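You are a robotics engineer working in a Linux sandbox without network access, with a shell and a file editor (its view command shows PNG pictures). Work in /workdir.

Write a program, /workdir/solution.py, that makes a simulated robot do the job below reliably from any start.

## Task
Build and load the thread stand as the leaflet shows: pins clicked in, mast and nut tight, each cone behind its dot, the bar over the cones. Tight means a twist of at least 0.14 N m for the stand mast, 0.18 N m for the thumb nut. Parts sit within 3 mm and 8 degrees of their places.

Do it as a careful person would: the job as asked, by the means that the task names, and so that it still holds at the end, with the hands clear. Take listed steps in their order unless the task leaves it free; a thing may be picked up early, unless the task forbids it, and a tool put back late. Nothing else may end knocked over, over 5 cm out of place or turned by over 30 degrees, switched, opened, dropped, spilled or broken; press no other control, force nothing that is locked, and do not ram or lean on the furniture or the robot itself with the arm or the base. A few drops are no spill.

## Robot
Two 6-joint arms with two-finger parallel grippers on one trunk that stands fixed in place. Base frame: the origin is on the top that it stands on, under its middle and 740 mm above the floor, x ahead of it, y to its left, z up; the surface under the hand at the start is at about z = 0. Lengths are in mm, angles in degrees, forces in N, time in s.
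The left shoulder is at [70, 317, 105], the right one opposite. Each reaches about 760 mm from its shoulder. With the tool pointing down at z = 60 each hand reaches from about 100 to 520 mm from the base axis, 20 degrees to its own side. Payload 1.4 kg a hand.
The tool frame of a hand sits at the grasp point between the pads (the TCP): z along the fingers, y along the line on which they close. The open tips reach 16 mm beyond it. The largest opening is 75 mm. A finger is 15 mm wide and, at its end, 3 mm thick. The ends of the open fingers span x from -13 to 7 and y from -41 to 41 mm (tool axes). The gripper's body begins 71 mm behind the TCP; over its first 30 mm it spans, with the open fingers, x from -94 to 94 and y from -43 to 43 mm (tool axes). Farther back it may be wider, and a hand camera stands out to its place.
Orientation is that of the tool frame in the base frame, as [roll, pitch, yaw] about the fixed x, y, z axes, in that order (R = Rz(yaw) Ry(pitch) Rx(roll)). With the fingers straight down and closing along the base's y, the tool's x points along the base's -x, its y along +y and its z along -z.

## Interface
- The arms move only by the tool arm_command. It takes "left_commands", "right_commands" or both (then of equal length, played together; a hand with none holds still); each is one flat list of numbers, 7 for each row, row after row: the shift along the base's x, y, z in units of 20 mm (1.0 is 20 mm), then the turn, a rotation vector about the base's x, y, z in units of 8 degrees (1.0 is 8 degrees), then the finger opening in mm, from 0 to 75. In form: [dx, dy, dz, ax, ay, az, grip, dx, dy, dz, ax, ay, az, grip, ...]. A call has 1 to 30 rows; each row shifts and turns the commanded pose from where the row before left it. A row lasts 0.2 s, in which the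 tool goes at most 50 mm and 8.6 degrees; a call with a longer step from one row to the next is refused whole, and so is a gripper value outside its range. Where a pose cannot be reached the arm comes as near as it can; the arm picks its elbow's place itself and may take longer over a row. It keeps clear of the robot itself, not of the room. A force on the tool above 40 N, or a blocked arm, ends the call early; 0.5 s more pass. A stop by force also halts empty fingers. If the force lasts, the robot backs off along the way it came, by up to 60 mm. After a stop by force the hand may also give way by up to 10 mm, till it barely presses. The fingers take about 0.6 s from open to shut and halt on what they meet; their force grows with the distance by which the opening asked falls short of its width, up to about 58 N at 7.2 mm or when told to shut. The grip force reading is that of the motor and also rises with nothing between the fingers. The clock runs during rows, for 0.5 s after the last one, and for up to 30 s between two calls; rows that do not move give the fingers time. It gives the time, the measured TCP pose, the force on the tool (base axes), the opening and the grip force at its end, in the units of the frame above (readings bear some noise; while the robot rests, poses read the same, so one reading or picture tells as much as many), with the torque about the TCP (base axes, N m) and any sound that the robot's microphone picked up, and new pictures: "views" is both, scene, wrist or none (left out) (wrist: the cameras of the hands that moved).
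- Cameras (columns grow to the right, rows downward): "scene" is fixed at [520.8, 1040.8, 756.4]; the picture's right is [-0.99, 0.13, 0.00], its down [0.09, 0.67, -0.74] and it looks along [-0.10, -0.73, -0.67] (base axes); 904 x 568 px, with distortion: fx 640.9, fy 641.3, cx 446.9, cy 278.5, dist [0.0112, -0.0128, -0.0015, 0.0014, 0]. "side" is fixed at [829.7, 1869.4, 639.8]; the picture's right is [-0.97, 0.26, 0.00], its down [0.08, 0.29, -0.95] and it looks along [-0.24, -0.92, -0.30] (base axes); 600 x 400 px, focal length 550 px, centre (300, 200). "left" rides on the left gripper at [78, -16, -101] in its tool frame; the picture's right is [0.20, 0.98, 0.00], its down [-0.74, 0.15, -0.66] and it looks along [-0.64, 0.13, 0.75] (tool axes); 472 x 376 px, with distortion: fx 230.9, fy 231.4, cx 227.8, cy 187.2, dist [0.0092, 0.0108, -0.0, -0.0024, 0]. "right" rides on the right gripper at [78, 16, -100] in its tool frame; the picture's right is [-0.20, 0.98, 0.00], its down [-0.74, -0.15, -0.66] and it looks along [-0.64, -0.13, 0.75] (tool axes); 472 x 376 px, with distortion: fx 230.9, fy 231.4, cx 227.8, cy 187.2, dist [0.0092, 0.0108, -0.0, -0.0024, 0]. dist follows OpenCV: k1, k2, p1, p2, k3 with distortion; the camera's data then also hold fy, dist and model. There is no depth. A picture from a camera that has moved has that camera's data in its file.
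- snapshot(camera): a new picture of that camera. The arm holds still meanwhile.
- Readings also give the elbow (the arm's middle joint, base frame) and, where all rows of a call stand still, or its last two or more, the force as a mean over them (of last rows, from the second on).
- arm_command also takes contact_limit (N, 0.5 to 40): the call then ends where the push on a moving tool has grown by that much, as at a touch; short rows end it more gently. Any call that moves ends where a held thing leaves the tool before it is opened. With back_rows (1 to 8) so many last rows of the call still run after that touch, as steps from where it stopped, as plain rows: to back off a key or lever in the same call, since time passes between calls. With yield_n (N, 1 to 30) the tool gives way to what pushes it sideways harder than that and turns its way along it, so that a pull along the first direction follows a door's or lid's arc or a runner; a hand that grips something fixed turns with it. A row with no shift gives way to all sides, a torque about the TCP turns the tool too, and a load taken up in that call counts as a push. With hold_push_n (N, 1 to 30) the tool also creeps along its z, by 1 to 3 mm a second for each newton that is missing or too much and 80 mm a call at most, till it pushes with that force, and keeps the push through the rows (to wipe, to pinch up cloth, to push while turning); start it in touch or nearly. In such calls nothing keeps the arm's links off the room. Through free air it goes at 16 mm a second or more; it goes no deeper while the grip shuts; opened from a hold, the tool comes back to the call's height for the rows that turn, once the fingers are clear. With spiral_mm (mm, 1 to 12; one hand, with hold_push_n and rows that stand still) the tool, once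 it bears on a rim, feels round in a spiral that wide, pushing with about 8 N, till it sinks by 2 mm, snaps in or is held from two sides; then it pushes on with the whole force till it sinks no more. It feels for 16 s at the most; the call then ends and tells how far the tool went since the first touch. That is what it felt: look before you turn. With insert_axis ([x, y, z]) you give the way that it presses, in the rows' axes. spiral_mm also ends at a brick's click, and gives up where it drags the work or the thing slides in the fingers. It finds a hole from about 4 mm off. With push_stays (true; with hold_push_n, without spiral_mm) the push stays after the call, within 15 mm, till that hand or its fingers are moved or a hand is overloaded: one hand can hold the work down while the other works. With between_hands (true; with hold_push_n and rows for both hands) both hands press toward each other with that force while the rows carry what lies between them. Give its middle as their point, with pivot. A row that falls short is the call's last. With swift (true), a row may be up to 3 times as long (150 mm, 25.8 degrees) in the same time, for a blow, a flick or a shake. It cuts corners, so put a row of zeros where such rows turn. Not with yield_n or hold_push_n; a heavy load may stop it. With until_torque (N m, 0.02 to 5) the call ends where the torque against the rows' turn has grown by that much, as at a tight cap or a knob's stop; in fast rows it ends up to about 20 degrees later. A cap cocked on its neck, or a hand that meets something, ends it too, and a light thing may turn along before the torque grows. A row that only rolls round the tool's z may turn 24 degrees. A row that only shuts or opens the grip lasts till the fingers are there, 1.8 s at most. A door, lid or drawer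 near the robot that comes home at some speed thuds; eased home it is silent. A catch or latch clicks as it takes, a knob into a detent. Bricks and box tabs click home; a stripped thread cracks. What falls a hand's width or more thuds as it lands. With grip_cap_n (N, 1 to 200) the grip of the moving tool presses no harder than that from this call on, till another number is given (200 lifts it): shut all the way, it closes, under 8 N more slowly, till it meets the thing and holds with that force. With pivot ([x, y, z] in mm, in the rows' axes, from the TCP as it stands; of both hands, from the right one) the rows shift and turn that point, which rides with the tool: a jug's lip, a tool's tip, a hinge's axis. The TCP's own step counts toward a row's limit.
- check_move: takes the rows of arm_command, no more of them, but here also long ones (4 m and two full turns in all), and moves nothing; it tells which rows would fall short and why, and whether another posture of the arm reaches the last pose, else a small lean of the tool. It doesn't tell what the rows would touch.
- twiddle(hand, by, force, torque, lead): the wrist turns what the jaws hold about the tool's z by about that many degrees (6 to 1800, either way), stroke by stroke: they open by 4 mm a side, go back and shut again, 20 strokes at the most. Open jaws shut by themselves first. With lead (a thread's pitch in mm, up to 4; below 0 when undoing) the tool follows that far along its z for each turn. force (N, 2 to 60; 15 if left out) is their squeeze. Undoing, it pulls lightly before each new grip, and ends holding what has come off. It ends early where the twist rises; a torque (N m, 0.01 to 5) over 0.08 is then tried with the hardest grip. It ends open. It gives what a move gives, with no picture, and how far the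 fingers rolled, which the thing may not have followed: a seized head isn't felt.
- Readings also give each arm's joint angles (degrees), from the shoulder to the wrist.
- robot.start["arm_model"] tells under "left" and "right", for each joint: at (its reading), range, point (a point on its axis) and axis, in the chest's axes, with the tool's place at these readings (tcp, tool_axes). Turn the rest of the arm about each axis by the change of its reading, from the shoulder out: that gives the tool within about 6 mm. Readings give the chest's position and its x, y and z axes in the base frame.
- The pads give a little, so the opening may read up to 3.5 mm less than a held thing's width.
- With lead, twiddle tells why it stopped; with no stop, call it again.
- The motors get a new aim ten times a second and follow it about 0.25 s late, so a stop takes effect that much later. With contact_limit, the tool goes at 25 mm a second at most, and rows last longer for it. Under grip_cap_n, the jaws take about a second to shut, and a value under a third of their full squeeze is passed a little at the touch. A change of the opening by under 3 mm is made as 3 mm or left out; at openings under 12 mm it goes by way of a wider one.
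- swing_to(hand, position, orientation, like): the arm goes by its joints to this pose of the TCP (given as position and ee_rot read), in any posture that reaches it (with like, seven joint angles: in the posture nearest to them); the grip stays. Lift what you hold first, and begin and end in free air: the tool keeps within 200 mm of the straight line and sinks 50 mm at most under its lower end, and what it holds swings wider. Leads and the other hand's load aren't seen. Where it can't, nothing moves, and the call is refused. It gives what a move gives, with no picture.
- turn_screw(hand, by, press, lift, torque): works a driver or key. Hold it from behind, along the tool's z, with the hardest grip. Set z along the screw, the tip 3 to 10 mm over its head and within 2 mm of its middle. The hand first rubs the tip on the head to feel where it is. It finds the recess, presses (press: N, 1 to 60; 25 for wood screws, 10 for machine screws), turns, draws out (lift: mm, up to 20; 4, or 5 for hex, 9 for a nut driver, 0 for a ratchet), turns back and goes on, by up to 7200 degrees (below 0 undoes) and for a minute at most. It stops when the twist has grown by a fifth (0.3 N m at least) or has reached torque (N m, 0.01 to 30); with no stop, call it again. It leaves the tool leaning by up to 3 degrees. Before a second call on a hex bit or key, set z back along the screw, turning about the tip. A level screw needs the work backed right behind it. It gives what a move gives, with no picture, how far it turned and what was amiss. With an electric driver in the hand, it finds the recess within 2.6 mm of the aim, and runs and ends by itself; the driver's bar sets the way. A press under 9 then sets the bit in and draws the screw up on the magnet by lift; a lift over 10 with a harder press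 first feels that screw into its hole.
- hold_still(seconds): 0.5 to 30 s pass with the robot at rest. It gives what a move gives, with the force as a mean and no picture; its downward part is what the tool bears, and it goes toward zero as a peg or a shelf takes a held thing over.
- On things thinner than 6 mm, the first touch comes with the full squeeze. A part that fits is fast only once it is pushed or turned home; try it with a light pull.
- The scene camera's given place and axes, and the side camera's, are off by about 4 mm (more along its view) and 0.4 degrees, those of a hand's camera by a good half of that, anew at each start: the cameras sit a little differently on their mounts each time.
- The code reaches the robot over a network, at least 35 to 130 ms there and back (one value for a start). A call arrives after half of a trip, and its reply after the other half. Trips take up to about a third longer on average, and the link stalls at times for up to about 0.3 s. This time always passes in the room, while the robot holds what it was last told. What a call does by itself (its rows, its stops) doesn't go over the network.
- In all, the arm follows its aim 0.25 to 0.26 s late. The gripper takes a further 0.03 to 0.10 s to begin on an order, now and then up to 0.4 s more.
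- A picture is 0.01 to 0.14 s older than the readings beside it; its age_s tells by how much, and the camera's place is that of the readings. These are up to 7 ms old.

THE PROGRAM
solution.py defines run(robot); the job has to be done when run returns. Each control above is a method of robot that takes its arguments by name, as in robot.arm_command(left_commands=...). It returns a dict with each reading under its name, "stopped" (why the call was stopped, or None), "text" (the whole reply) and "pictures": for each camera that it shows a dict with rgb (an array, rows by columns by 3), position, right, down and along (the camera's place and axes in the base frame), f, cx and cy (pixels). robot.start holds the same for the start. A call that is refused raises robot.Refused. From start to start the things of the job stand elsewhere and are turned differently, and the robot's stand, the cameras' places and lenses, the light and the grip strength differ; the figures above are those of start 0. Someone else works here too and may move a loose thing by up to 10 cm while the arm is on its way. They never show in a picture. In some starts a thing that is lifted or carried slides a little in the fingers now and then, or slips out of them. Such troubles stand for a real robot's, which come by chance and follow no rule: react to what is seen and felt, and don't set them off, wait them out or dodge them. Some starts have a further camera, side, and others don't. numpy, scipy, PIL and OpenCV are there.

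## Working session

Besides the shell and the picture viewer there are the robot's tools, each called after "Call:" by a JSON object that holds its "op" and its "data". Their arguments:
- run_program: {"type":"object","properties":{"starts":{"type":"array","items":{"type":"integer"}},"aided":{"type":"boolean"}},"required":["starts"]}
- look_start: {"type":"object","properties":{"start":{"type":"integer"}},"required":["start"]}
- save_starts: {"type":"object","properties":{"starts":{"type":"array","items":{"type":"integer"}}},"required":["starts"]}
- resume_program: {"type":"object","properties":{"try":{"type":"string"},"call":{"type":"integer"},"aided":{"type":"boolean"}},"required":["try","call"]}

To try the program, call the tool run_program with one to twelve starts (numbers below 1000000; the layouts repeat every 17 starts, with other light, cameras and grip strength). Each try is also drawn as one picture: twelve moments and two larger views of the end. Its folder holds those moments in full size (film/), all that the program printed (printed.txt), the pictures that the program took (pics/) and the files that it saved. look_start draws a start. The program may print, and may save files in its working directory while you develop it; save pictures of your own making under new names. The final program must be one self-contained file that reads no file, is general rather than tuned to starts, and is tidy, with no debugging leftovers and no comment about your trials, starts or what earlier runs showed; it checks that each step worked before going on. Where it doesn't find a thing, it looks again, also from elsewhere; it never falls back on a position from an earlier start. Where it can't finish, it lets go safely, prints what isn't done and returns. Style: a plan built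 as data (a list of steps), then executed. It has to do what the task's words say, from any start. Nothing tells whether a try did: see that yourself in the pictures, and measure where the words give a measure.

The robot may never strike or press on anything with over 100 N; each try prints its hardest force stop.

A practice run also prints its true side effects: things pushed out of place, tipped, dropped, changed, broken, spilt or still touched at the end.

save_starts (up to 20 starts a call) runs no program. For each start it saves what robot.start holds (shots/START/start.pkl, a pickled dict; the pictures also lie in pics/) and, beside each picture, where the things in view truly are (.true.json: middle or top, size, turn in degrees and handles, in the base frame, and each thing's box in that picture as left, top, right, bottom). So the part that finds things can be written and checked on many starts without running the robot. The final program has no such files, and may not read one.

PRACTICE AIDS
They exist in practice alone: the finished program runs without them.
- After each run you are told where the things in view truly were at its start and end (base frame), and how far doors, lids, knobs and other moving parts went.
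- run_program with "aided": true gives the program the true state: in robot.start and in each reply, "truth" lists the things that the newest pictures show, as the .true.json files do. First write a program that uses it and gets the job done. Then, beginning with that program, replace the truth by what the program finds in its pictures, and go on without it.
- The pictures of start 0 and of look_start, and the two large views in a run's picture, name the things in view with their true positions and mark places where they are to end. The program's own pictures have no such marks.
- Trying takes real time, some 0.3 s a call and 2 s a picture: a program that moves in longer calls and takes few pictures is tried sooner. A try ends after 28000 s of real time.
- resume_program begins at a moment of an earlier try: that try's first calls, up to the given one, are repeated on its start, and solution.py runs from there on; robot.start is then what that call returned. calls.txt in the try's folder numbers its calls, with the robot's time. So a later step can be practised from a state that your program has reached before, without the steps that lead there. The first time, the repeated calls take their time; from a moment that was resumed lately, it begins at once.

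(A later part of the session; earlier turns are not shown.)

```bash
cd /workdir && wc -l dev/src/*.py && cat dev/src/00_head.py dev/src/20_shapes.py dev/src/30_belief.py
```

```text
   120 dev/src/00_head.py
   140 dev/src/10_kin.py
   186 dev/src/20_shapes.py
   192 dev/src/30_belief.py
   288 dev/src/40_vision.py
   104 dev/src/45_find.py
   281 dev/src/50_world.py
   297 dev/src/60_move.py
   122 dev/src/65_survey.py
   200 dev/src/70_grasp.py
   194 dev/src/80_hands.py
   136 dev/src/85_fasten.py
   249 dev/src/90_plan.py
  2509 total
"""Build and load the thread stand as its leaflet shows.

One Kalman filter holds the places of all things and the errors of the arms and cameras; it is
updated by fitting the outlines of the things to every picture. The plan is a list of steps. Each
step picks a part, carries it on a collision-free path, homes in by sight, fits it and checks it.
Lengths are in mm, angles in degrees (rotation vectors in radians), forces in N.
"""
import contextlib
import itertools
import re  # DBG
from dataclasses import dataclass, replace

import cv2
import numpy as np
from scipy.sparse.csgraph import dijkstra
from scipy.spatial.distance import cdist
from scipy.spatial.transform import Rotation

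UP = np.array([0.0, 0.0, 1.0])
DEG = np.pi / 180


class Trouble(Exception):
    """A part of a step did not work out; thing is what then has to be looked for, if anything."""

    def __init__(self, text, thing=None):
        super().__init__(text)
        self.thing = thing


class Blocked(Trouble):
    """There is no clear way for an arm."""


class Astray(Trouble):
    """A thing is not where it was believed to be."""

    def __init__(self, thing):
        super().__init__(f"the {thing.name} is not where it was", thing)


class Slipped(Trouble):
    """The held thing has left the fingers."""

    def __init__(self, thing):
        super().__init__(f"the {thing.name} has slipped out of the fingers", thing)


# ---------------------------------------------------------------- rigid motions

def rot(vector):
    return cv2.Rodrigues(np.array(vector, float))[0]


def rotvec(R):
    return Rotation.from_matrix(R).as_rotvec()


def norm(v):
    return np.linalg.norm(v, axis=-1)


def unit(v):
    return v / (norm(v)[..., None] + 1e-12)


def pose(p=(0, 0, 0), R=None, yaw=0.0):
    T = np.eye(4)
    T[:3, :3] = rot(UP * yaw * DEG) if R is None else R
    T[:3, 3] = p
    return T


def inv(T):
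    return pose(-T[:3, :3].T @ T[:3, 3], T[:3, :3].T)


def carry(T, points):
    return np.asarray(points, float) @ T[:3, :3].T + T[:3, 3]


def shifted(T, by):
    return pose(T[:3, 3] + by, T[:3, :3])


def turned(T, vector, about):
    R = rot(vector)
    return pose(about + R @ (T[:3, 3] - about), R @ T[:3, :3])


def blend(A, B, t):
    turn = rot(t * rotvec(B[:3, :3] @ A[:3, :3].T))
    return pose(A[:3, 3] + t * (B[:3, 3] - A[:3, 3]), turn @ A[:3, :3])


def angle_between(A, B):
    return norm(rotvec(B[:3, :3] @ A[:3, :3].T)) / DEG


def bearing(v):
    return np.arctan2(v[1], v[0]) / DEG


def towards(heading):
    return np.array([np.cos(heading * DEG), np.sin(heading * DEG), 0.0])


def wrap(angle, period=360):
    return (angle + period / 2) % period - period / 2


def lying(T):
    return T[2, 2] < 0.7


def tool_pose(p, heading, pitch):
    """The fingers close along a level line and lean from straight down towards the heading."""
    return pose(p, rot(UP * heading * DEG) @ rot((0, -pitch * DEG, 0)) @ np.diag([-1.0, 1, -1]))


# ---------------------------------------------------------------- the shapes of the things

# Weights of red, green and blue by which a thing of that tone stands out from what lies round it.
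CONTRAST = {None: (0, 0, 0), "white": (0.35, 0.15, 0.5), "dark": (-0.6, -0.4, 0),
            "mint": (-1, 0.5, 0.5), "red": (0.8, -0.8, 0), "green": (-0.5, 1, -0.5),
            "blue": (-0.7, 0, 0.7), "yellow": (0.3, 0.4, -0.7), "pink": (0.5, -1, 0.5)}
THREAD_COLOURS = ("yellow", "green", "red", "blue")


class Shape:
    """Upright round bodies (x, y, [(radius, z), ...], tone), rims on level faces
    (x, y, z, radius, tone inside) and slabs (half x, half y, low z, high z, tone)."""

    def __init__(self, bodies=(), rims=(), slabs=()):
        self.bodies, self.rims, self.slabs = bodies, rims, slabs
        self.drums = np.array([(x, y, z0, z1, r0, r1) for x, y, profile, _ in bodies
                               for (r0, z0), (r1, z1) in zip(profile, profile[1:]) if z1 > z0],
                              float).reshape(-1, 6)
        self.height = max([*self.drums[:, 3], *(slab[3] for slab in slabs)])
        self.radius = max([*(norm(self.drums[:, :2]) + self.drums[:, 4:].max(1)),
                           *(np.hypot(*slab[:2]) for slab in slabs)])
        ring = np.array([towards(a) for a in range(0, 360, 30)])
        self.hulls = [np.vstack([(x, y, z0) + r0 * ring, (x, y, z1) + r1 * ring])
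                      for x, y, z0, z1, r0, r1 in self.drums]
        self.hulls += [np.array(list(itertools.product((-hx, hx), (-hy, hy), (low, high))))
                       for hx, hy, low, high, _ in slabs]

    def outline(self, eye, step):
        """Rows of (point, tangent, outward direction, contrast, is-contour) as seen from eye."""
        rows = []

        def add(points, tangent, outward, tone, contour):
            rows.append(np.hstack([np.broadcast_to(a, (len(points), np.shape(a)[-1])) for a in
                                   (points, tangent, outward, CONTRAST[tone], [contour])]))

        def circle(x, y, z, r):
            count = max(12, int(2 * np.pi * r / step))
            a = np.arange(count) * 2 * np.pi / count
            radial = np.c_[np.cos(a), np.sin(a), 0 * a]
            return (x, y, z) + r * radial, np.cross(UP, radial), radial

        def line(a, b):
            count = max(1, int(norm(b - a) / step))
            return a + (np.arange(count)[:, None] + 0.5) / count * (b - a), unit(b - a)

        for x, y, profile, tone in self.bodies:
            corners = np.array([(0, profile[0][1]), *profile, (0, profile[-1][1])], float)
            faces = unit(np.diff(corners, axis=0)[:, ::-1] * [1, -1])
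            for (r, z), below, above in zip(profile, faces, faces[1:]):
                if below[0] * above[1] - below[1] * above[0] <= 0:
                    continue
                points, tangent, radial = circle(x, y, z, r)
                front = [((eye - points) * (f[0] * radial + f[1] * UP)).sum(1) > 0
                         for f in (below, above)]
                middle = unit(below + above)
                k = front[0] != front[1]
                add(points[k], tangent[k], middle[0] * radial[k] + middle[1] * UP, tone, 1)
                if tone is None and below @ above < 0.5:
                    k = front[0] & front[1]
                    add(points[k], tangent[k], radial[k], None, 0)
            for (r0, z0), (r1, z1) in zip(profile, profile[1:]):
                away = eye - (x, y, 0)
                ratio = (r0 + (r1 - r0) * (eye[2] - z0) / max(z1 - z0, 1e-6)) / norm(away[:2])
                if z1 - z0 < 1 or abs(ratio) >= 1:
                    continue
                for sense in (-1, 1):
                    radial = towards(bearing(away) + sense * np.arccos(ratio) / DEG)
                    add(*line((x, y, z0) + r0 * radial, (x, y, z1) + r1 * radial), radial, tone, 1)
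        for x, y, z, r, tone in self.rims:
            if eye[2] > z:
                add(*circle(x, y, z, r), tone, 0)
        for hx, hy, low, high, tone in self.slabs:
            for out, reach, half in (((1, 0, 0), hx, hy), ((-1, 0, 0), hx, hy),
                                     ((0, 1, 0), hy, hx), ((0, -1, 0), hy, hx)):
                out = np.array(out, float)
                z = low if eye @ out > reach else high
                middle, along = reach * out + z * UP, (half - 3) * np.cross(UP, out)
                add(*line(middle - along, middle + along), out + (UP if z == high else -UP), tone, 1)
        return np.vstack(rows)

    def blocks(self, start, end):
        """Which of the straight lines from start to end run through the shape."""
        way = end - start
        way = np.where(np.abs(way) < 1e-9, 1e-9, way)
        hit = np.zeros(len(start), bool)
        for hx, hy, low, high, _ in self.slabs:
            a = ([0.3 - hx, 0.3 - hy, low + 0.3] - start) / way
            b = ([hx - 0.3, hy - 0.3, high - 0.3] - start) / way
            hit |= np.minimum(a, b).max(1).clip(0) < np.maximum(a, b).min(1).clip(None, 1)
        x, y, z0, z1, r0, r1 = self.drums.T[:, :, None]
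        a, b = (z0 + 0.05 - start[:, 2]) / way[:, 2], (z1 - 0.05 - start[:, 2]) / way[:, 2]
        first, last = np.minimum(a, b).clip(0), np.maximum(a, b).clip(None, 1)
        slope = (r1 - r0) / (z1 - z0)
        px, py = start[:, 0] - x, start[:, 1] - y
        r, dr = r0 - 0.3 + slope * (start[:, 2] - z0), slope * way[:, 2]
        square = way[:, 0] ** 2 + way[:, 1] ** 2 - dr ** 2
        linear = px * way[:, 0] + py * way[:, 1] - r * dr
        nearest = np.clip(-linear / np.maximum(square, 1e-9), first, last)
        inside = np.min([(square * t + 2 * linear) * t for t in (first, nearest, last)], 0)
        return hit | ((first < last) & (inside + px ** 2 + py ** 2 - r ** 2 < 0)).any(0)

    def distance(self, points):
        """How far points lie from the shape; below zero inside it."""
        gaps = [np.stack([np.abs(points[:, 0]) - hx, np.abs(points[:, 1]) - hy,
                          np.maximum(low - points[:, 2], points[:, 2] - high)])
                for hx, hy, low, high, _ in self.slabs]
        for x, y, z0, z1, r0, r1 in self.drums:
            r = r0 + (r1 - r0) * np.clip((points[:, 2] - z0) / (z1 - z0), 0, 1)
            gaps.append(np.stack([np.hypot(points[:, 0] - x, points[:, 1] - y) - r,
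                                  np.maximum(z0 - points[:, 2], points[:, 2] - z1)]))
        return np.min([np.sqrt((g.clip(0) ** 2).sum(0)) + g.max(0).clip(None, 0) for g in gaps], 0)

    def balls(self):
        """Balls (x, y, z, radius) along the shape's surface."""
        balls = []
        for x, y, z0, z1, r0, r1 in self.drums:
            size = min(r0, r1, 8, (z1 - z0) / 2)
            for t in np.linspace(0, 1, 1 + int((z1 - z0) / 12)):
                ring = r0 + t * (r1 - r0) - size
                centre = (x, y, z0 + size + t * (z1 - z0 - 2 * size))
                balls += [(*centre + ring * towards(a), size)
                          for a in range(0, 360, 45 if ring > 5 else 120 if ring > 1 else 360)]
        for hx, hy, low, high, _ in self.slabs:
            r = (high - low) / 2
            for x in (r - hx, hx - r):
                balls += ball_chain((x, r - hy, low + r), (x, hy - r, low + r), r, int(hy / 7))
        return np.array(balls)


def rod(radius, low, high, tone=None, at=(0, 0)):
    return (*at, [(radius, low), (radius, high)], tone)


# The plate's x runs from the dots to the sockets, its y along their row.
ROW_X, DOT_X, RING_X, PLATE_TOP, BOSS_TOP, STUD_TOP = 18.0, -43.8, -36.5, 15.8, 29.7, 42.0
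STATIONS = (135.1, 58.0, -58.0, -135.1)
RACK_MAST, RACK_PINS, RACK_FLOOR, RACK_TOP = -100.3, (-44.2, 3.8, 51.8, 99.8), 10.0, 25.8
PIN_LENGTH, MAST_SHOULDER, MAST_LENGTH = 82.0, 165.0, 185.0


def plate_shape(dots=(None,) * 4):
    return Shape(
        [rod(13, PLATE_TOP, BOSS_TOP - 0.2, at=(ROW_X, y)) for y in STATIONS]
        + [rod(11.5, PLATE_TOP, BOSS_TOP, at=(ROW_X, 0)), rod(3, BOSS_TOP, STUD_TOP, at=(ROW_X, 0)),
           rod(22.3, PLATE_TOP, 23, at=(RING_X, 0))],
        [(ROW_X, y, BOSS_TOP - 0.2, 6.2, "dark") for y in STATIONS]
        + [(DOT_X, y, PLATE_TOP, 8.8, tone) for y, tone in zip(STATIONS, dots)],
        [(62, 174.6, 3.6, PLATE_TOP - 1.4, "mint")])


def cone_shape(colour):
    return Shape([(0, 0, [(27.8, 6), (20.4, 100)], colour), rod(13.5, 100, 108, "white")],
                 [(0, 0, 108, 10.3, "dark")])


SHAPES = {
    "plate": plate_shape(),
    "rack": Shape([rod(12.4, RACK_FLOOR, RACK_TOP, at=(0, y)) for y in (RACK_MAST, *RACK_PINS)],
                  [(0, y, RACK_TOP, 7.6, "dark") for y in RACK_PINS]
                  + [(0, RACK_MAST, RACK_TOP, 9.8, "dark")], [(24.3, 124.7, 0, 9.5, None)]),
    "easel": Shape(slabs=[(60, 208, 0, 115, None)]),
    "leaflet": Shape(slabs=[(150, 208, -3, 0, "white")]),
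    "mast": Shape([rod(8, 0, MAST_SHOULDER), rod(12, 120.8, 146.8, "dark"),
                   rod(2.7, MAST_SHOULDER, MAST_LENGTH)]),
    "pin": Shape([(0, 0, [(6, 0), (6, 76), (3.5, PIN_LENGTH)], None)]),
    "holder": Shape([(0, 0, [(27.9, 0), (27.9, 4), (17.5, 4), (14.8, 35.8), (12.2, 40)], "white")],
                    [(0, 0, 40, 6.1, "dark")]),
    "bar": Shape(rims=[(0, 0, 10, 3.5, "dark")] + [(0, y, 10, 4.7, "dark") for y in STATIONS],
                 slabs=[(11, 150, 0, 10, "white")]),
    "nut": Shape([(0, 0, [(7.5, 0), (7.5, 3.8), (14.3, 3.8), (14.3, 18)], "dark")],
                 [(0, 0, 18, 3.5, "dark")]),
    "cushion": Shape([rod(19, 0, 21),
                      (0, 0, [(18.6, 21), (17.2, 24), (14, 28), (8.6, 31.5), (2, 33)], "pink")]),
}


def on_its_side(dip, radius, length):
    """The pose of a fallen thing: its middle over the origin, its top towards y, its x down."""
    R = rot((-dip * DEG, 0, 0)) @ [[0, -1, 0], [0, 0, 1], [-1, 0, 0]]
    return pose((0, -length / 2, radius), R)


FALLEN = {"cone": on_its_side(4.5, 28.2, 108), "pin": on_its_side(0, 6, PIN_LENGTH),
          "mast": on_its_side(-1.9, 8, MAST_LENGTH)}


# ---------------------------------------------------------------- what is known, and how well

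class Belief:
    """The joint covariance of all frames' errors."""

    def __init__(self):
        self.cov = np.zeros((0, 0))
        self.frames = []

    def admit(self, frame, sigma):
        start = len(self.cov)
        self.cov = np.pad(self.cov, (0, len(sigma)))
        frame.index = np.arange(start, len(self.cov))
        self.frames.append(frame)
        self.loosen(frame.index, sigma)

    def reset(self, index, cov):
        self.cov[index] = 0
        self.cov[:, index] = 0
        self.cov[np.ix_(index, index)] = cov

    def loosen(self, index, sigma):
        self.cov[index, index] += np.square(sigma)

    def nudge(self, change):
        for frame in self.frames:
            if change[frame.index].any():
                frame.nudge(change[frame.index])

    def observe(self, slopes, miss, sigma):
        """Learn that slopes @ errors equals miss."""
        slopes = np.atleast_2d(slopes)
        gain = self.cov @ slopes.T @ np.linalg.inv(
            slopes @ self.cov @ slopes.T + np.eye(len(slopes)) * np.square(sigma))
        self.cov = self.cov - gain @ slopes @ self.cov
        self.nudge(gain @ np.atleast_1d(miss))

    def drop_last(self):
        start = self.frames.pop().index[0]
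        self.cov = self.cov[:start, :start]

    def save(self):
        return self.cov.copy(), [(frame.parent, frame.value.copy()) for frame in self.frames]

    def restore(self, saved):
        self.cov = saved[0].copy()
        for frame, (parent, value) in zip(self.frames, saved[1]):
            frame.parent, frame.value = parent, value.copy()


def spread(xy=0.0, z=0.0, tilt=0.0, yaw=0.0):
    return np.array([xy, xy, z, tilt * DEG, tilt * DEG, yaw * DEG])


def twists_at(twists, point):
    """Twists with their shift taken at a point instead of the origin."""
    return np.vstack([twists[:3] - np.cross(point, twists[3:].T).T, twists[3:]])


class Frame:
    """An uncertain pose relative to a parent frame (None: the robot's base frame)."""

    def __init__(self, belief, parent, value, sigma):
        self.belief, self.parent, self.value = belief, parent, value
        belief.admit(self, sigma)

    def pose(self):
        return self.parent.pose() @ self.value if self.parent else self.value

    def at(self, point=(0, 0, 0)):
        return carry(self.pose(), point)

    def nudge(self, change):
        self.value = self.value @ pose(change[:3], rot(change[3:]))

    def twists(self):
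        """How each error moves this frame: rows of shift at the base's origin, then of turn."""
        out = self.parent.twists() if self.parent else np.zeros((6, len(self.belief.cov)))
        T = self.pose()
        out[:3, self.index[:3]] = out[3:, self.index[3:]] = T[:3, :3]
        out[:3, self.index[3:]] = np.cross(T[:3, 3], T[:3, :3].T).T
        return out


class Fixed:
    """A pose that is taken as sure relative to a frame."""

    def __init__(self, parent, T):
        self.parent, self.value, self.twists = parent, inv(parent.pose()) @ T, parent.twists

    def pose(self):
        return self.parent.pose() @ self.value


class Joints:
    """An arm's read angles, put right by a lasting offset and a changing play in each joint and by
    an error of its base. The errors cancel at the TCP in the posture in which it was zeroed."""

    OFFSET = np.array([0.5, 0.6, 0.9, 3.0, 1.4, 2.6])
    PLAY = np.array([0.15, 0.15, 0.2, 0.3, 0.3, 0.25])
    ZEROED = np.array([0.5, 25, 74, 82, 90, 0.5])

    def __init__(self, belief, side):
        self.belief, self.side, self.q, self.value = belief, side, self.ZEROED, np.zeros(12)
        self.parent = self.base = Frame(belief, None, pose(), spread(60, 60, 0.7, 0.05))
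        self.cached = (None, None)
        belief.admit(self, np.r_[self.OFFSET, self.PLAY])
        belief.observe(twists_at(self.twists(), self.pose()[:3, 3])[:3], np.zeros(3), 1.5)

    def update(self, q):
        """Take a new reading; the play is forgotten as far as the joints have moved."""
        keep = np.exp(-(np.abs(q - self.q) + 0.1 * norm(q - self.q)) / 2) * 0.97
        play, cov = self.index[6:], self.belief.cov
        self.value[6:] *= keep
        cov[play] *= keep[:, None]
        cov[:, play] *= keep
        self.belief.loosen(play, self.PLAY * np.sqrt(1 - keep ** 2))
        self.q = q

    def error(self):
        return self.value[:6] + self.value[6:]

    def solved(self):
        q = self.q + self.error()
        if not np.array_equal(q, self.cached[0]):
            self.cached = q, [a[0] for a in forward(self.side, q)]
        return self.cached[1]

    def pose(self):
        return self.base.value @ self.solved()[0]

    def nudge(self, change):
        self.value = self.value + change

    def twists(self):
        _, points, axes = self.solved()
        points, axes = carry(self.base.value, points), axes @ self.base.value[:3, :3].T
        out = self.base.twists()
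        out[:, self.index] = np.tile(np.c_[np.cross(points, axes), axes].T * DEG, 2)
        return out


class Thing(Frame):
    """A thing on the table, on another thing or in a hand; its origin is the middle of its foot."""

    def __init__(self, belief, kind, parent, value, sigma, colour=None):
        super().__init__(belief, parent, value, sigma)
        self.kind, self.colour = kind, colour
        self.plainness = float(kind != "easel")  # lowered when it has proved hard to make out
        self.name = f"{colour} {kind}" if colour else kind
        self.shape = cone_shape(colour) if kind == "cone" else SHAPES[kind]

    def put(self, parent, value, sigma):
        """Forget the thing's place and give it a new one, with errors along the parent's axes."""
        self.parent, self.value = parent, value
        axes = np.kron(np.eye(2), value[:3, :3])
        self.belief.reset(self.index, axes.T * np.square(sigma) @ axes)

    def hand_over(self, parent):
        """From now on the thing rides with another frame; what is known of its place is kept."""
        T = self.pose()
        twists = twists_at(self.twists() - parent.twists(), T[:3, 3])
        change = np.eye(len(self.belief.cov))
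        change[self.index] = np.vstack([T[:3, :3].T @ twists[:3], T[:3, :3].T @ twists[3:]])
        self.belief.cov = change @ self.belief.cov @ change.T
        self.parent, self.value = parent, inv(parent.pose()) @ T

    def rides_on(self, other):
        return self.parent is other or isinstance(self.parent, Thing) and self.parent.rides_on(other)

    def outline(self, eye, step):
        return self.shape.outline(eye, step)


class Fingers:
    """The open fingers as a mark by which a hand's camera finds its place on the hand."""

    shape = None

    def __init__(self, tool, gap):
        self.pose, self.twists, self.gap = tool.pose, tool.twists, gap

    def outline(self, eye, step):
        rows = []
        for finger, (a, b) in itertools.product((-1, 1), FINGER_EDGES):
            points = (np.linspace(a, b, 16) + (0, self.gap / 2, 0)) * (1, finger, 1)
            tangent = unit(points[-1] - points[0])
            outward = finger * unit(np.cross(points[0] - eye, tangent))
            rows += [np.r_[p, tangent, outward, CONTRAST["dark"], 0] for p in points]
        return np.array(rows)
```

```bash
cd /workdir && cat dev/src/45_find.py dev/src/65_survey.py dev/src/70_grasp.py
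```

```text
# ---------------------------------------------------------------- finding things anew

CELL = 4.0
MAP_X, MAP_Y = np.meshgrid(np.arange(-80, 880, CELL), np.arange(-760, 760, CELL), indexing="ij")
# A thing's tone, level cuts through it, and a rim round it that shows the bare table; cuts and rim
# are given as (z, half width, half length or 0 if round).
CUTS = {"plate": ("mint", [(12, 56, 168)], (0, 70, 183)),
        "bar": ("white", [(8, 8, 146)], (0, 20, 160)),
        "cone": (None, [(15, 22, 0), (50, 20, 0), (85, 17, 0)], (0, 36, 0)),
        "holder": ("white", [(2, 25, 0), (20, 13, 0), (37, 11, 0)], (0, 36, 0)),
        "cushion": ("pink", [(25, 11, 0)], (0, 28, 0)),
        "nut": ("dark", [(6, 10, 0), (15, 10, 0)], (0, 24, 0)),
        "collar": ("dark", [(138, 8, 0), (150, 8, 0)], (144, 30, 0)),
        "fallen cone": (None, [(24, 17, 42)], (24, 34, 55)),
        "fallen pin": ("white", [(7, 4, 37)], (0, 12, 41)),
        "fallen mast": ("white", [(10, 5, 80)], (0, 16, 90))}


def stencil(half_width, half_length, yaw, rim=False):
    """Weights that average a map over a disc or a turned rectangle, or one side of its rim."""
    reach = int(np.hypot(half_width, half_length) / CELL) + 3
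    x, y = CELL * np.mgrid[-reach:reach + 1, -reach:reach + 1]
    c, s, _ = towards(yaw)
    across, along = c * x + s * y, c * y - s * x
    depth = (np.maximum(np.abs(across) - half_width, np.abs(along) - half_length)
             if half_length else np.hypot(x, y) - half_width)
    weights = (np.abs(depth - CELL) <= CELL) & (across > 0) if rim else depth <= 0
    return weights.astype(np.float32) / weights.sum()


class Search:
    """What some views show where the things that are known leave them free."""

    def __init__(self, views, known):
        self.views = [(view, np.where(view.hidden(known), -1, view.tones())) for view in views]

    def evidence(self, z, values, otherwise):
        """The mean worth of the tones that the views show at each cell of a level plane."""
        table = np.array([values.get(tone, otherwise) for tone in TONES] + [0], np.float32)
        total, count = 0, 0.3
        for view, tones in self.views:
            if z not in view.maps:
                local = carry(inv(view.pose()), np.stack([MAP_X, MAP_Y, 0 * MAP_X + z], -1))
                uv = view.pixels(local)
                index = view.lookup(np.arange(tones.size).reshape(tones.shape), uv)
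                view.maps[z] = np.where(view.inside(uv) & (local[..., 2] > 30), index, -1)
            shown = np.append(tones, -1)[view.maps[z]]
            total, count = total + table[shown], count + (shown >= 0)
        return (total / count).astype(np.float32)

    def places(self, kind, colour=None, count=8):
        """The poses on the table at which the views' tones best suit a thing."""
        if kind not in CUTS:
            return []
        tone, cuts, rim = CUTS[kind]
        tone = tone or colour
        worth = {tone: 1, "wood": -1, "grey": 0.7 if tone == "white" else 0.2}
        layers = [self.evidence(z, worth, -0.2) for z, *_ in cuts]
        ground = self.evidence(rim[0], {tone: -1, "wood": 1}, 1 if rim[0] else -0.2)
        best, best_yaw = np.full(MAP_X.shape, -9.0), np.zeros(MAP_X.shape)
        for yaw in range(0, 180, 3) if rim[2] else [0]:
            inner = np.mean([cv2.filter2D(layer, -1, stencil(*cut[1:], yaw))
                             for layer, cut in zip(layers, cuts)], 0)
            sides = [cv2.filter2D(ground, -1, stencil(*rim[1:], yaw + turn, True))
                     for turn in range(0, 360, 180 if rim[2] else 90)]
            outer = np.min(sides, 0) + np.mean(sides, 0)
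            merit = np.where((inner > 0.1) & (MAP_X > -20), inner + 0.4 * outer, -9)
            best_yaw[merit > best] = yaw
            best = np.maximum(best, merit)
        found = []
        while len(found) < count and best.max() > 0.15:
            k = np.unravel_index(best.argmax(), best.shape)
            found.append(pose((MAP_X[k], MAP_Y[k], 0), yaw=best_yaw[k]))
            best[np.hypot(MAP_X - MAP_X[k], MAP_Y - MAP_Y[k]) < 30] = -9
        return found

    def racks(self):
        """For each likely collar of the mast, the turns of the rack that suit the edges best."""
        marks = [(x, y, z) for x in (-24.3, 24.3) for y in range(-110, 111, 20) for z in (0, 9.5)]
        marks += [(x, y, z) for x in (-5, 5) for y in RACK_PINS for z in (18, 26, 50, 65, 80, 90)]
        found = []
        for T in self.places("collar", count=4):
            poses = [T @ pose(yaw=yaw) @ pose((0, -RACK_MAST, 0)) for yaw in range(0, 360, 2)]
            points, merit = np.array([carry(P, marks) for P in poses]), 0
            for view, tones in self.views:
                uv = view.project(points)
                seen = view.inside(uv) & (view.lookup(tones, uv) >= 0)
                merit += (view.lookup(view.wood_edges(), uv) * seen).sum(1) / (seen.sum(1) + 20)
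            peaks = np.flatnonzero((merit > np.roll(merit, 1)) & (merit >= np.roll(merit, -1)))
            found += [(merit[k], poses[k]) for k in peaks]
        return [T for _, T in sorted(found, key=lambda pair: -pair[0])[:6]]

    def dots(self, T):
        """The thread colour at each dot of a plate at T, and how many samples showed it."""
        votes = np.zeros((len(STATIONS), len(TONES) + 1))
        for (view, tones), x, y in itertools.product(self.views, (-4, 0, 4), (-4, 0, 4)):
            uv = view.project(carry(T, [(DOT_X + x, at + y, PLATE_TOP) for at in STATIONS]))
            votes[range(len(STATIONS)), view.lookup(tones, uv)] += view.inside(uv)
        votes[:, TONES.index("red")] += votes[:, TONES.index("pink")]
        order = max(itertools.permutations(THREAD_COLOURS),
                    key=lambda o: sum(v[TONES.index(c)] for v, c in zip(votes, o)))
        return order, np.array([v[TONES.index(c)] for v, c in zip(votes, order)])


# ---------------------------------------------------------------- surveying the table

ABOVE_ALL = 205.0
TABLE_GRID = np.array([(x, y, 0.0) for x in range(60, 800, 40) for y in range(-680, 700, 40)])


class Surveyor(Mover):
    """Finds the things at the start, and again when one is not where it was."""

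    def missing(self):
        wanted = [("plate", None), ("rack", None), *LOOSE]
        for thing in self.things:
            if (thing.kind, thing.colour) in wanted:
                wanted.remove((thing.kind, thing.colour))
        return wanted

    def take_stock(self, views):
        """Add all that the views show; big things first, as they hide or resemble small ones."""
        if not self.plate:
            self.plate = self.discover(views, "plate")
            if not self.plate:
                return
            self.add_leaflet(views)
        self.rack = self.rack or self.discover(views, "rack", riders=IN_RACK)
        for kind, colour in dict.fromkeys(self.missing()):
            while (kind, colour) in self.missing() and self.rack and self.discover(views, kind, colour):
                pass
        order, votes = Search(views, []).dots(self.plate.pose())
        if not self.dots and votes.min() >= 10:
            self.dots, self.plate.shape = order, plate_shape(order)

    def add_leaflet(self, views):
        """Look for the leaflet on its easel behind the plate; the arms keep clear of it."""
        easel = self.add("easel", self.table, pose(), spread())
        leaflet = self.add("leaflet", easel, LEAFLET_ON_EASEL, spread(1, 1, 0.5, 0.1))
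        fits, saved = [], self.belief.save()
        for y in (-55, -115, 5):
            easel.put(self.table, self.plate.value @ pose((250, y, 0)), spread(25, yaw=4))
            count, share = self.trial(views, [leaflet], 0.45, 100)
            fits.append((count * share ** 3, self.belief.save()))
            self.belief.restore(saved)
        self.belief.restore(max(fits, key=lambda entry: entry[0])[1])

    def overlook(self, arms, points, worth, floor=0.0):
        """Look at some points with the hand's camera that can see them best."""
        arm, q = self.vantage(arms, points, worth, floor)
        if arm:
            with contextlib.suppress(Blocked):
                self.travel(arm, q, floor=floor, room=0)
        return self.look((arm or arms[0]).side)

    def open_ground(self):
        """Points of the table within reach, and not behind the plate's back edge."""
        points = TABLE_GRID[np.any([norm(TABLE_GRID - arm_base(s)) < 740 for s in SIGN], 0)]
        if self.plate:
            points = points[carry(inv(self.plate.pose()), points)[:, 0] < BACK_OF_TABLE - 40]
        for easel in self.all("easel"):
            points = points[easel.shape.distance(carry(inv(easel.pose()), points)) > 10]
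        return points

    def survey(self):
        arms = list(self.arms.values())
        views = [self.view("scene", self.robot.start["pictures"]["scene"])]
        for arm in arms:
            self.rise(arm)
        views.append(self.look("scene"))
        self.take_stock(views)
        points = self.open_ground()
        worth = np.exp(-(norm(points - (300, 0, 0)) / 550) ** 2) * (1 - 0.8 * views[-1].shows(points))
        for k in range(14):
            if k < len(arms) and self.plate:
                marks = self.plate.at([(x, y, 10) for x in (-60, 60) for y in (-170, -60, 60, 170)])
                views.append(self.overlook([arms[k]], marks, np.ones(len(marks)), ABOVE_ALL))
            elif self.missing() or not self.dots:
                views.append(self.overlook(arms, points, worth, ABOVE_ALL))
            else:
                return
            worth *= 1 - 0.8 * sight(views[-1].pose(), points)
            self.take_stock(views)
        if self.missing() or not self.dots:
            raise Trouble(f"could not find: {[kind for kind, _ in self.missing()] or 'the dots'}")

    def review(self):
        """See by the scene's camera whether all stands where it stood, and follow what has moved."""
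        view = self.look("scene")
        for thing in self.things:
            count, share = view.support.get(thing, (0, 0))
            if thing.parent is self.table and count >= 15 and share < 0.4:
                before = thing.at()  # DBG
                self.locate([view], thing, 130)
                note("REVIEW", thing.name, count, share, before, thing.at())  # DBG
        return view

    def seek(self, thing, guesses=()):
        """Find a thing that is not where it was, looking from elsewhere if need be. Guesses are
        places off the table's top where it may be."""
        arms = [arm for arm in self.arms.values() if not arm.held]
        self.lost, points = thing, self.open_ground()
        worth = 0.02 + np.exp(-(norm(points[:, :2] - thing.at()[:2]) / 140) ** 2)
        self.call("hold_still", seconds=4)
        close = self.look(self.busy.side)
        for attempt in range(7):
            views = [self.review(), close]
            if self.recognise(views, thing, guesses) or self.locate(views, thing, 160 + 100 * attempt):
                note("FOUND", thing.name, attempt, thing.pose())  # DBG
                self.lost = None
                return
            close = self.overlook(arms, points, worth, ABOVE_ALL)
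            worth *= 1 - 0.7 * sight(close.pose(), points)
        raise Trouble(f"the {thing.name} is nowhere to be found")

    def recognise(self, views, thing, guesses):
        saved = self.belief.save()
        for guess in guesses:
            thing.put(guess.parent, guess.value.copy(), spread(1, 4, 1, 20 * bool(thing.shape.slabs)))
            count, share = self.trial(views, [thing], leeway=60)
            if count >= 25 and share > 0.7:
                return True
            self.belief.restore(saved)
        return False


# ---------------------------------------------------------------- choosing how to hold things

@dataclass(frozen=True)
class Grip:
    """How a kind of thing is held."""
    height: float  # of the TCP above the thing's foot
    width: float  # of the thing between the pads
    squeeze: float
    lean: float  # the preferred angle between the fingers and the thing's axis
    setback: float = 0.0  # how far the TCP stays short of that axis
    spins: tuple = tuple(range(0, 360, 10))  # directions, in the thing's frame, to reach along
    drawback: float = 0.0  # how far the hand draws back as it lifts
    leans: tuple = tuple(range(5, 56, 5))
    rolls: tuple = (0, 180)  # the spins for a thing that lies on its side
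    play: float = 13.0  # between the thing and each open finger

    @property
    def wide(self):
        return self.width + 2 * self.play

    @property
    def loose(self):
        return self.width + 16

    def tool(self, spin, lean):
        """The tool's pose in the thing's frame."""
        return tool_pose(self.height * UP - np.sign(lean) * self.setback * towards(spin), spin, lean)


GRIPS = {"mast": Grip(134, 24, 40, 25), "pin": Grip(67, 12, 60, 15, leans=tuple(range(5, 36, 5))),
         "holder": Grip(26, 31, 30, 15), "cone": Grip(82, 44, 25, 20),
         "bar": Grip(20, 22, 60, 35, 8, (90, 270)), "nut": Grip(24, 29, 34, 35, 6),
         "cushion": Grip(27.5, 38, 25, 40, 6)}
# Grips that bring in what lies too near or too far for those above.
FETCHING_GRIPS = {"bar": [replace(GRIPS["bar"], setback=70)],
                  "cushion": [Grip(33.5, 38, 15, 55, 14, drawback=15)],
                  "holder": [Grip(31, 31, 20, 55, 12, drawback=15)],
                  "cone": [Grip(82, 44, 25, 55, 10, drawback=15)]}
# Grips that stand a fallen thing up, and those that lay it down again where that can be done.
STEEP, ACROSS = (45, 50, 55, 60, 65, 70), (55, 70, 85, 100, 115, 130, -50, -65, -80, -95, -110, -125)
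ROLLED = (0, 18, -18, 180, 198, 162)
RIGHTING_GRIPS = {"cone": Grip(82, 44, 35, 55, 8, leans=STEEP, rolls=ROLLED, play=10),
                  "pin": Grip(60, 12, 60, 55, 12, leans=STEEP),
                  "mast": Grip(134, 24, 60, 55, 7, leans=STEEP)}
TURNING_GRIPS = {kind: [replace(grip, lean=100, leans=ACROSS)] for kind, grip in RIGHTING_GRIPS.items()}
TURNING_GRIPS["cone"] = [replace(TURNING_GRIPS["cone"][0], height=height, width=width, setback=11, play=8)
                         for height, width in ((55, 48), (88, 43), (22, 53))]
LIFT = 32.0


def grip_for(thing):
    return (RIGHTING_GRIPS if lying(thing.pose()) else GRIPS)[thing.kind]


@dataclass
class Reach:
    """One way for an arm to have a thing in hand at some place."""
    merit: float
    arm: Arm = None
    grip: Grip = None
    gap: float = 0.0  # of the open fingers
    place: Fixed = None  # where the thing is, or is to go
    lean: float = 0.0
    spin: float = 0.0
    standoff: np.ndarray = None  # from where the open hand comes, or whither it leaves

    def tool(self, thing, spin=None):
        return thing.pose() @ self.grip.tool(self.spin if spin is None else spin, self.lean)


NO_REACH = Reach(-99.0, grip=GRIPS["pin"])


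def ease(q):
    """A penalty, zero or less, for postures near the arm's limits or with a much bent wrist."""
    q = np.nan_to_num(q)
    straight = 0.25 * (40 - q[..., 2]).clip(0) + 0.6 * (32 - q[..., 2]).clip(0)
    return -(0.8 * (12 - joint_margin(q)).clip(0) + straight
             + 0.05 * np.abs(q[..., 4] - 90) + 0.02 * np.abs(q[..., 5]))


def comfort(space, poses):
    """The merit of poses of the tool, by their room and their posture; -99 where impossible."""
    q = space.arm.angles_for(poses)
    room = space.clearance(q)
    return np.where(room < 3, -99, 3 * (room - 9).clip(None, 0) + 0.5 * room.clip(9, 22) + ease(q))


def reaches(world, arm, thing, grip, gap, place, rise, sweep):
    """For each lean, the best reach at a thing at a place with the fingers open by gap. The thing
    comes or leaves straight up by rise, and is turned by sweep to either side."""
    T = place.pose()
    space = Space(world, arm, gap, alone=True, work=(thing, T))
    options = list(itertools.product(grip.leans, grip.rolls if lying(T) else grip.spins))
    tools = np.array([T @ grip.tool(spin, lean) for lean, spin in options])
    merit, back = np.full(len(options), 99.0), np.cross(UP, tools[:, :3, 1])

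    def worth(poses, room=space):
        out, live = np.full(len(poses), -99.0), merit > -20
        if live.any():
            out[live] = comfort(room, poses[live])
        return out

    def moved(by):
        out = tools.copy()
        out[:, :3, 3] += by
        return out

    for turn in {0, sweep, -sweep, sweep / 2, -sweep / 2}:
        merit = np.minimum(merit, worth(T @ pose(yaw=turn) @ inv(T) @ tools))
    shut = Space(world, arm, grip.width, alone=True, work=(thing, T))
    del shut.solids[thing]
    merit = np.minimum(merit, worth(tools, shut))
    for part in (1, 0.5):
        merit = np.minimum(merit, worth(moved(part * (rise * UP + grip.drawback * back))) + 3)
    top = max(carry(T, piece)[:, 2].max() for piece in thing.shape.hulls)
    ways = [np.outer(top + 40 - tools[:, 2, 3], UP), back * (grip.width / 2 + 45) + 25 * UP]
    exits = [np.min([worth(moved(part * way)) + 4 * part for part in (1, 0.7, 0.35)], 0) - 2 * k
             for k, way in enumerate(ways)]
    merit = np.minimum(merit, np.max(exits, 0))
    best = dict.fromkeys(grip.leans, NO_REACH)
    for k, (lean, spin) in enumerate(options):
        if merit[k] > best[lean].merit:
            best[lean] = Reach(merit[k], arm, grip, gap, place, lean, spin,
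                               ways[np.argmax(exits, 0)[k]][k])
    return list(best.values())


def takes(world, thing, grip, place):
    """The reaches, by arm and lean, for taking a thing that stands at a place."""
    return [reach for arm in world.arms.values()
            for reach in reaches(world, arm, thing, grip, grip.wide, place, LIFT, 0)]


def puts(world, thing, grip, places, rise=LIFT, sweep=0):
    """The reaches, by arm and lean, for putting a thing at the best of some places."""
    found = [[reach for arm in world.arms.values()
              for reach in reaches(world, arm, thing, grip, grip.loose, place, rise, sweep)]
             for place in places]
    return [best_reach(rivals) for rivals in zip(*found)]


@dataclass
class Carry:
    """A thing with a take and a put by the same arm at the same lean."""
    thing: Thing
    take: Reach
    put: Reach

    @property
    def merit(self):
        merits = self.take.merit, self.put.merit
        return min(merits) + 0.2 * max(merits) - 0.12 * abs(abs(self.put.lean) - self.put.grip.lean)


def best_carry(thing, take_reaches, put_reaches):
    return max((Carry(thing, *pair) for pair in zip(take_reaches, put_reaches)), key=lambda c: c.merit)


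def free_spots(world, thing, arms, rest):
    """Places on the bare table within reach of some arms, well away from everything else, for a
    thing that rests there in some pose."""
    balls = thing.shape.balls()
    for _ in range(3000):
        T = world.table.pose() @ pose(world.rng.uniform((170, -400, 0), (600, 400, 0)),
                                      yaw=world.rng.uniform(0, 360)) @ rest
        points = carry(T, balls[:, :3])
        if (points[:, 0].min() > 135 and all(norm(T[:3, 3] - arm_base(a.side)) < 600 for a in arms)
                and all(other.shape.distance(carry(inv(other.pose()), points)).min() > 35
                        for other in world.things if other is not thing)):
            yield Fixed(world.table, T)


def best_reach(options):
    return max(options, key=lambda reach: reach.merit)


def relay(world, thing, put_reaches):
    """The best way in two carries by a spot on the table: its merit and the first carry."""
    usual, best = grip_for(thing), (-99.0, None)
    rest, others = ((FALLEN[thing.kind], TURNING_GRIPS[thing.kind]) if lying(thing.pose())
                    else (pose(), FETCHING_GRIPS.get(thing.kind, [])))
    first_takes = takes(world, thing, usual, thing)
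    for other in others:
        if best_reach(first_takes).merit < 0:
            first_takes = max(first_takes, takes(world, thing, other, thing),
                              key=lambda options: best_reach(options).merit)
    take, put = best_reach(first_takes), best_reach(put_reaches)
    if min(take.merit, put.merit) < -50:
        return best
    for spot in itertools.islice(free_spots(world, thing, (take.arm, put.arm), rest), 40):
        second = best_carry(thing, takes(world, thing, usual, spot), put_reaches)
        if second.merit > best[0]:
            first = best_carry(thing, first_takes, puts(world, thing, take.grip, [spot]))
            best = max(best, (min(first.merit, second.merit), first), key=lambda entry: entry[0])
        if best[0] > min(5, take.merit - 2, put.merit - 2):
            break
    return best
```

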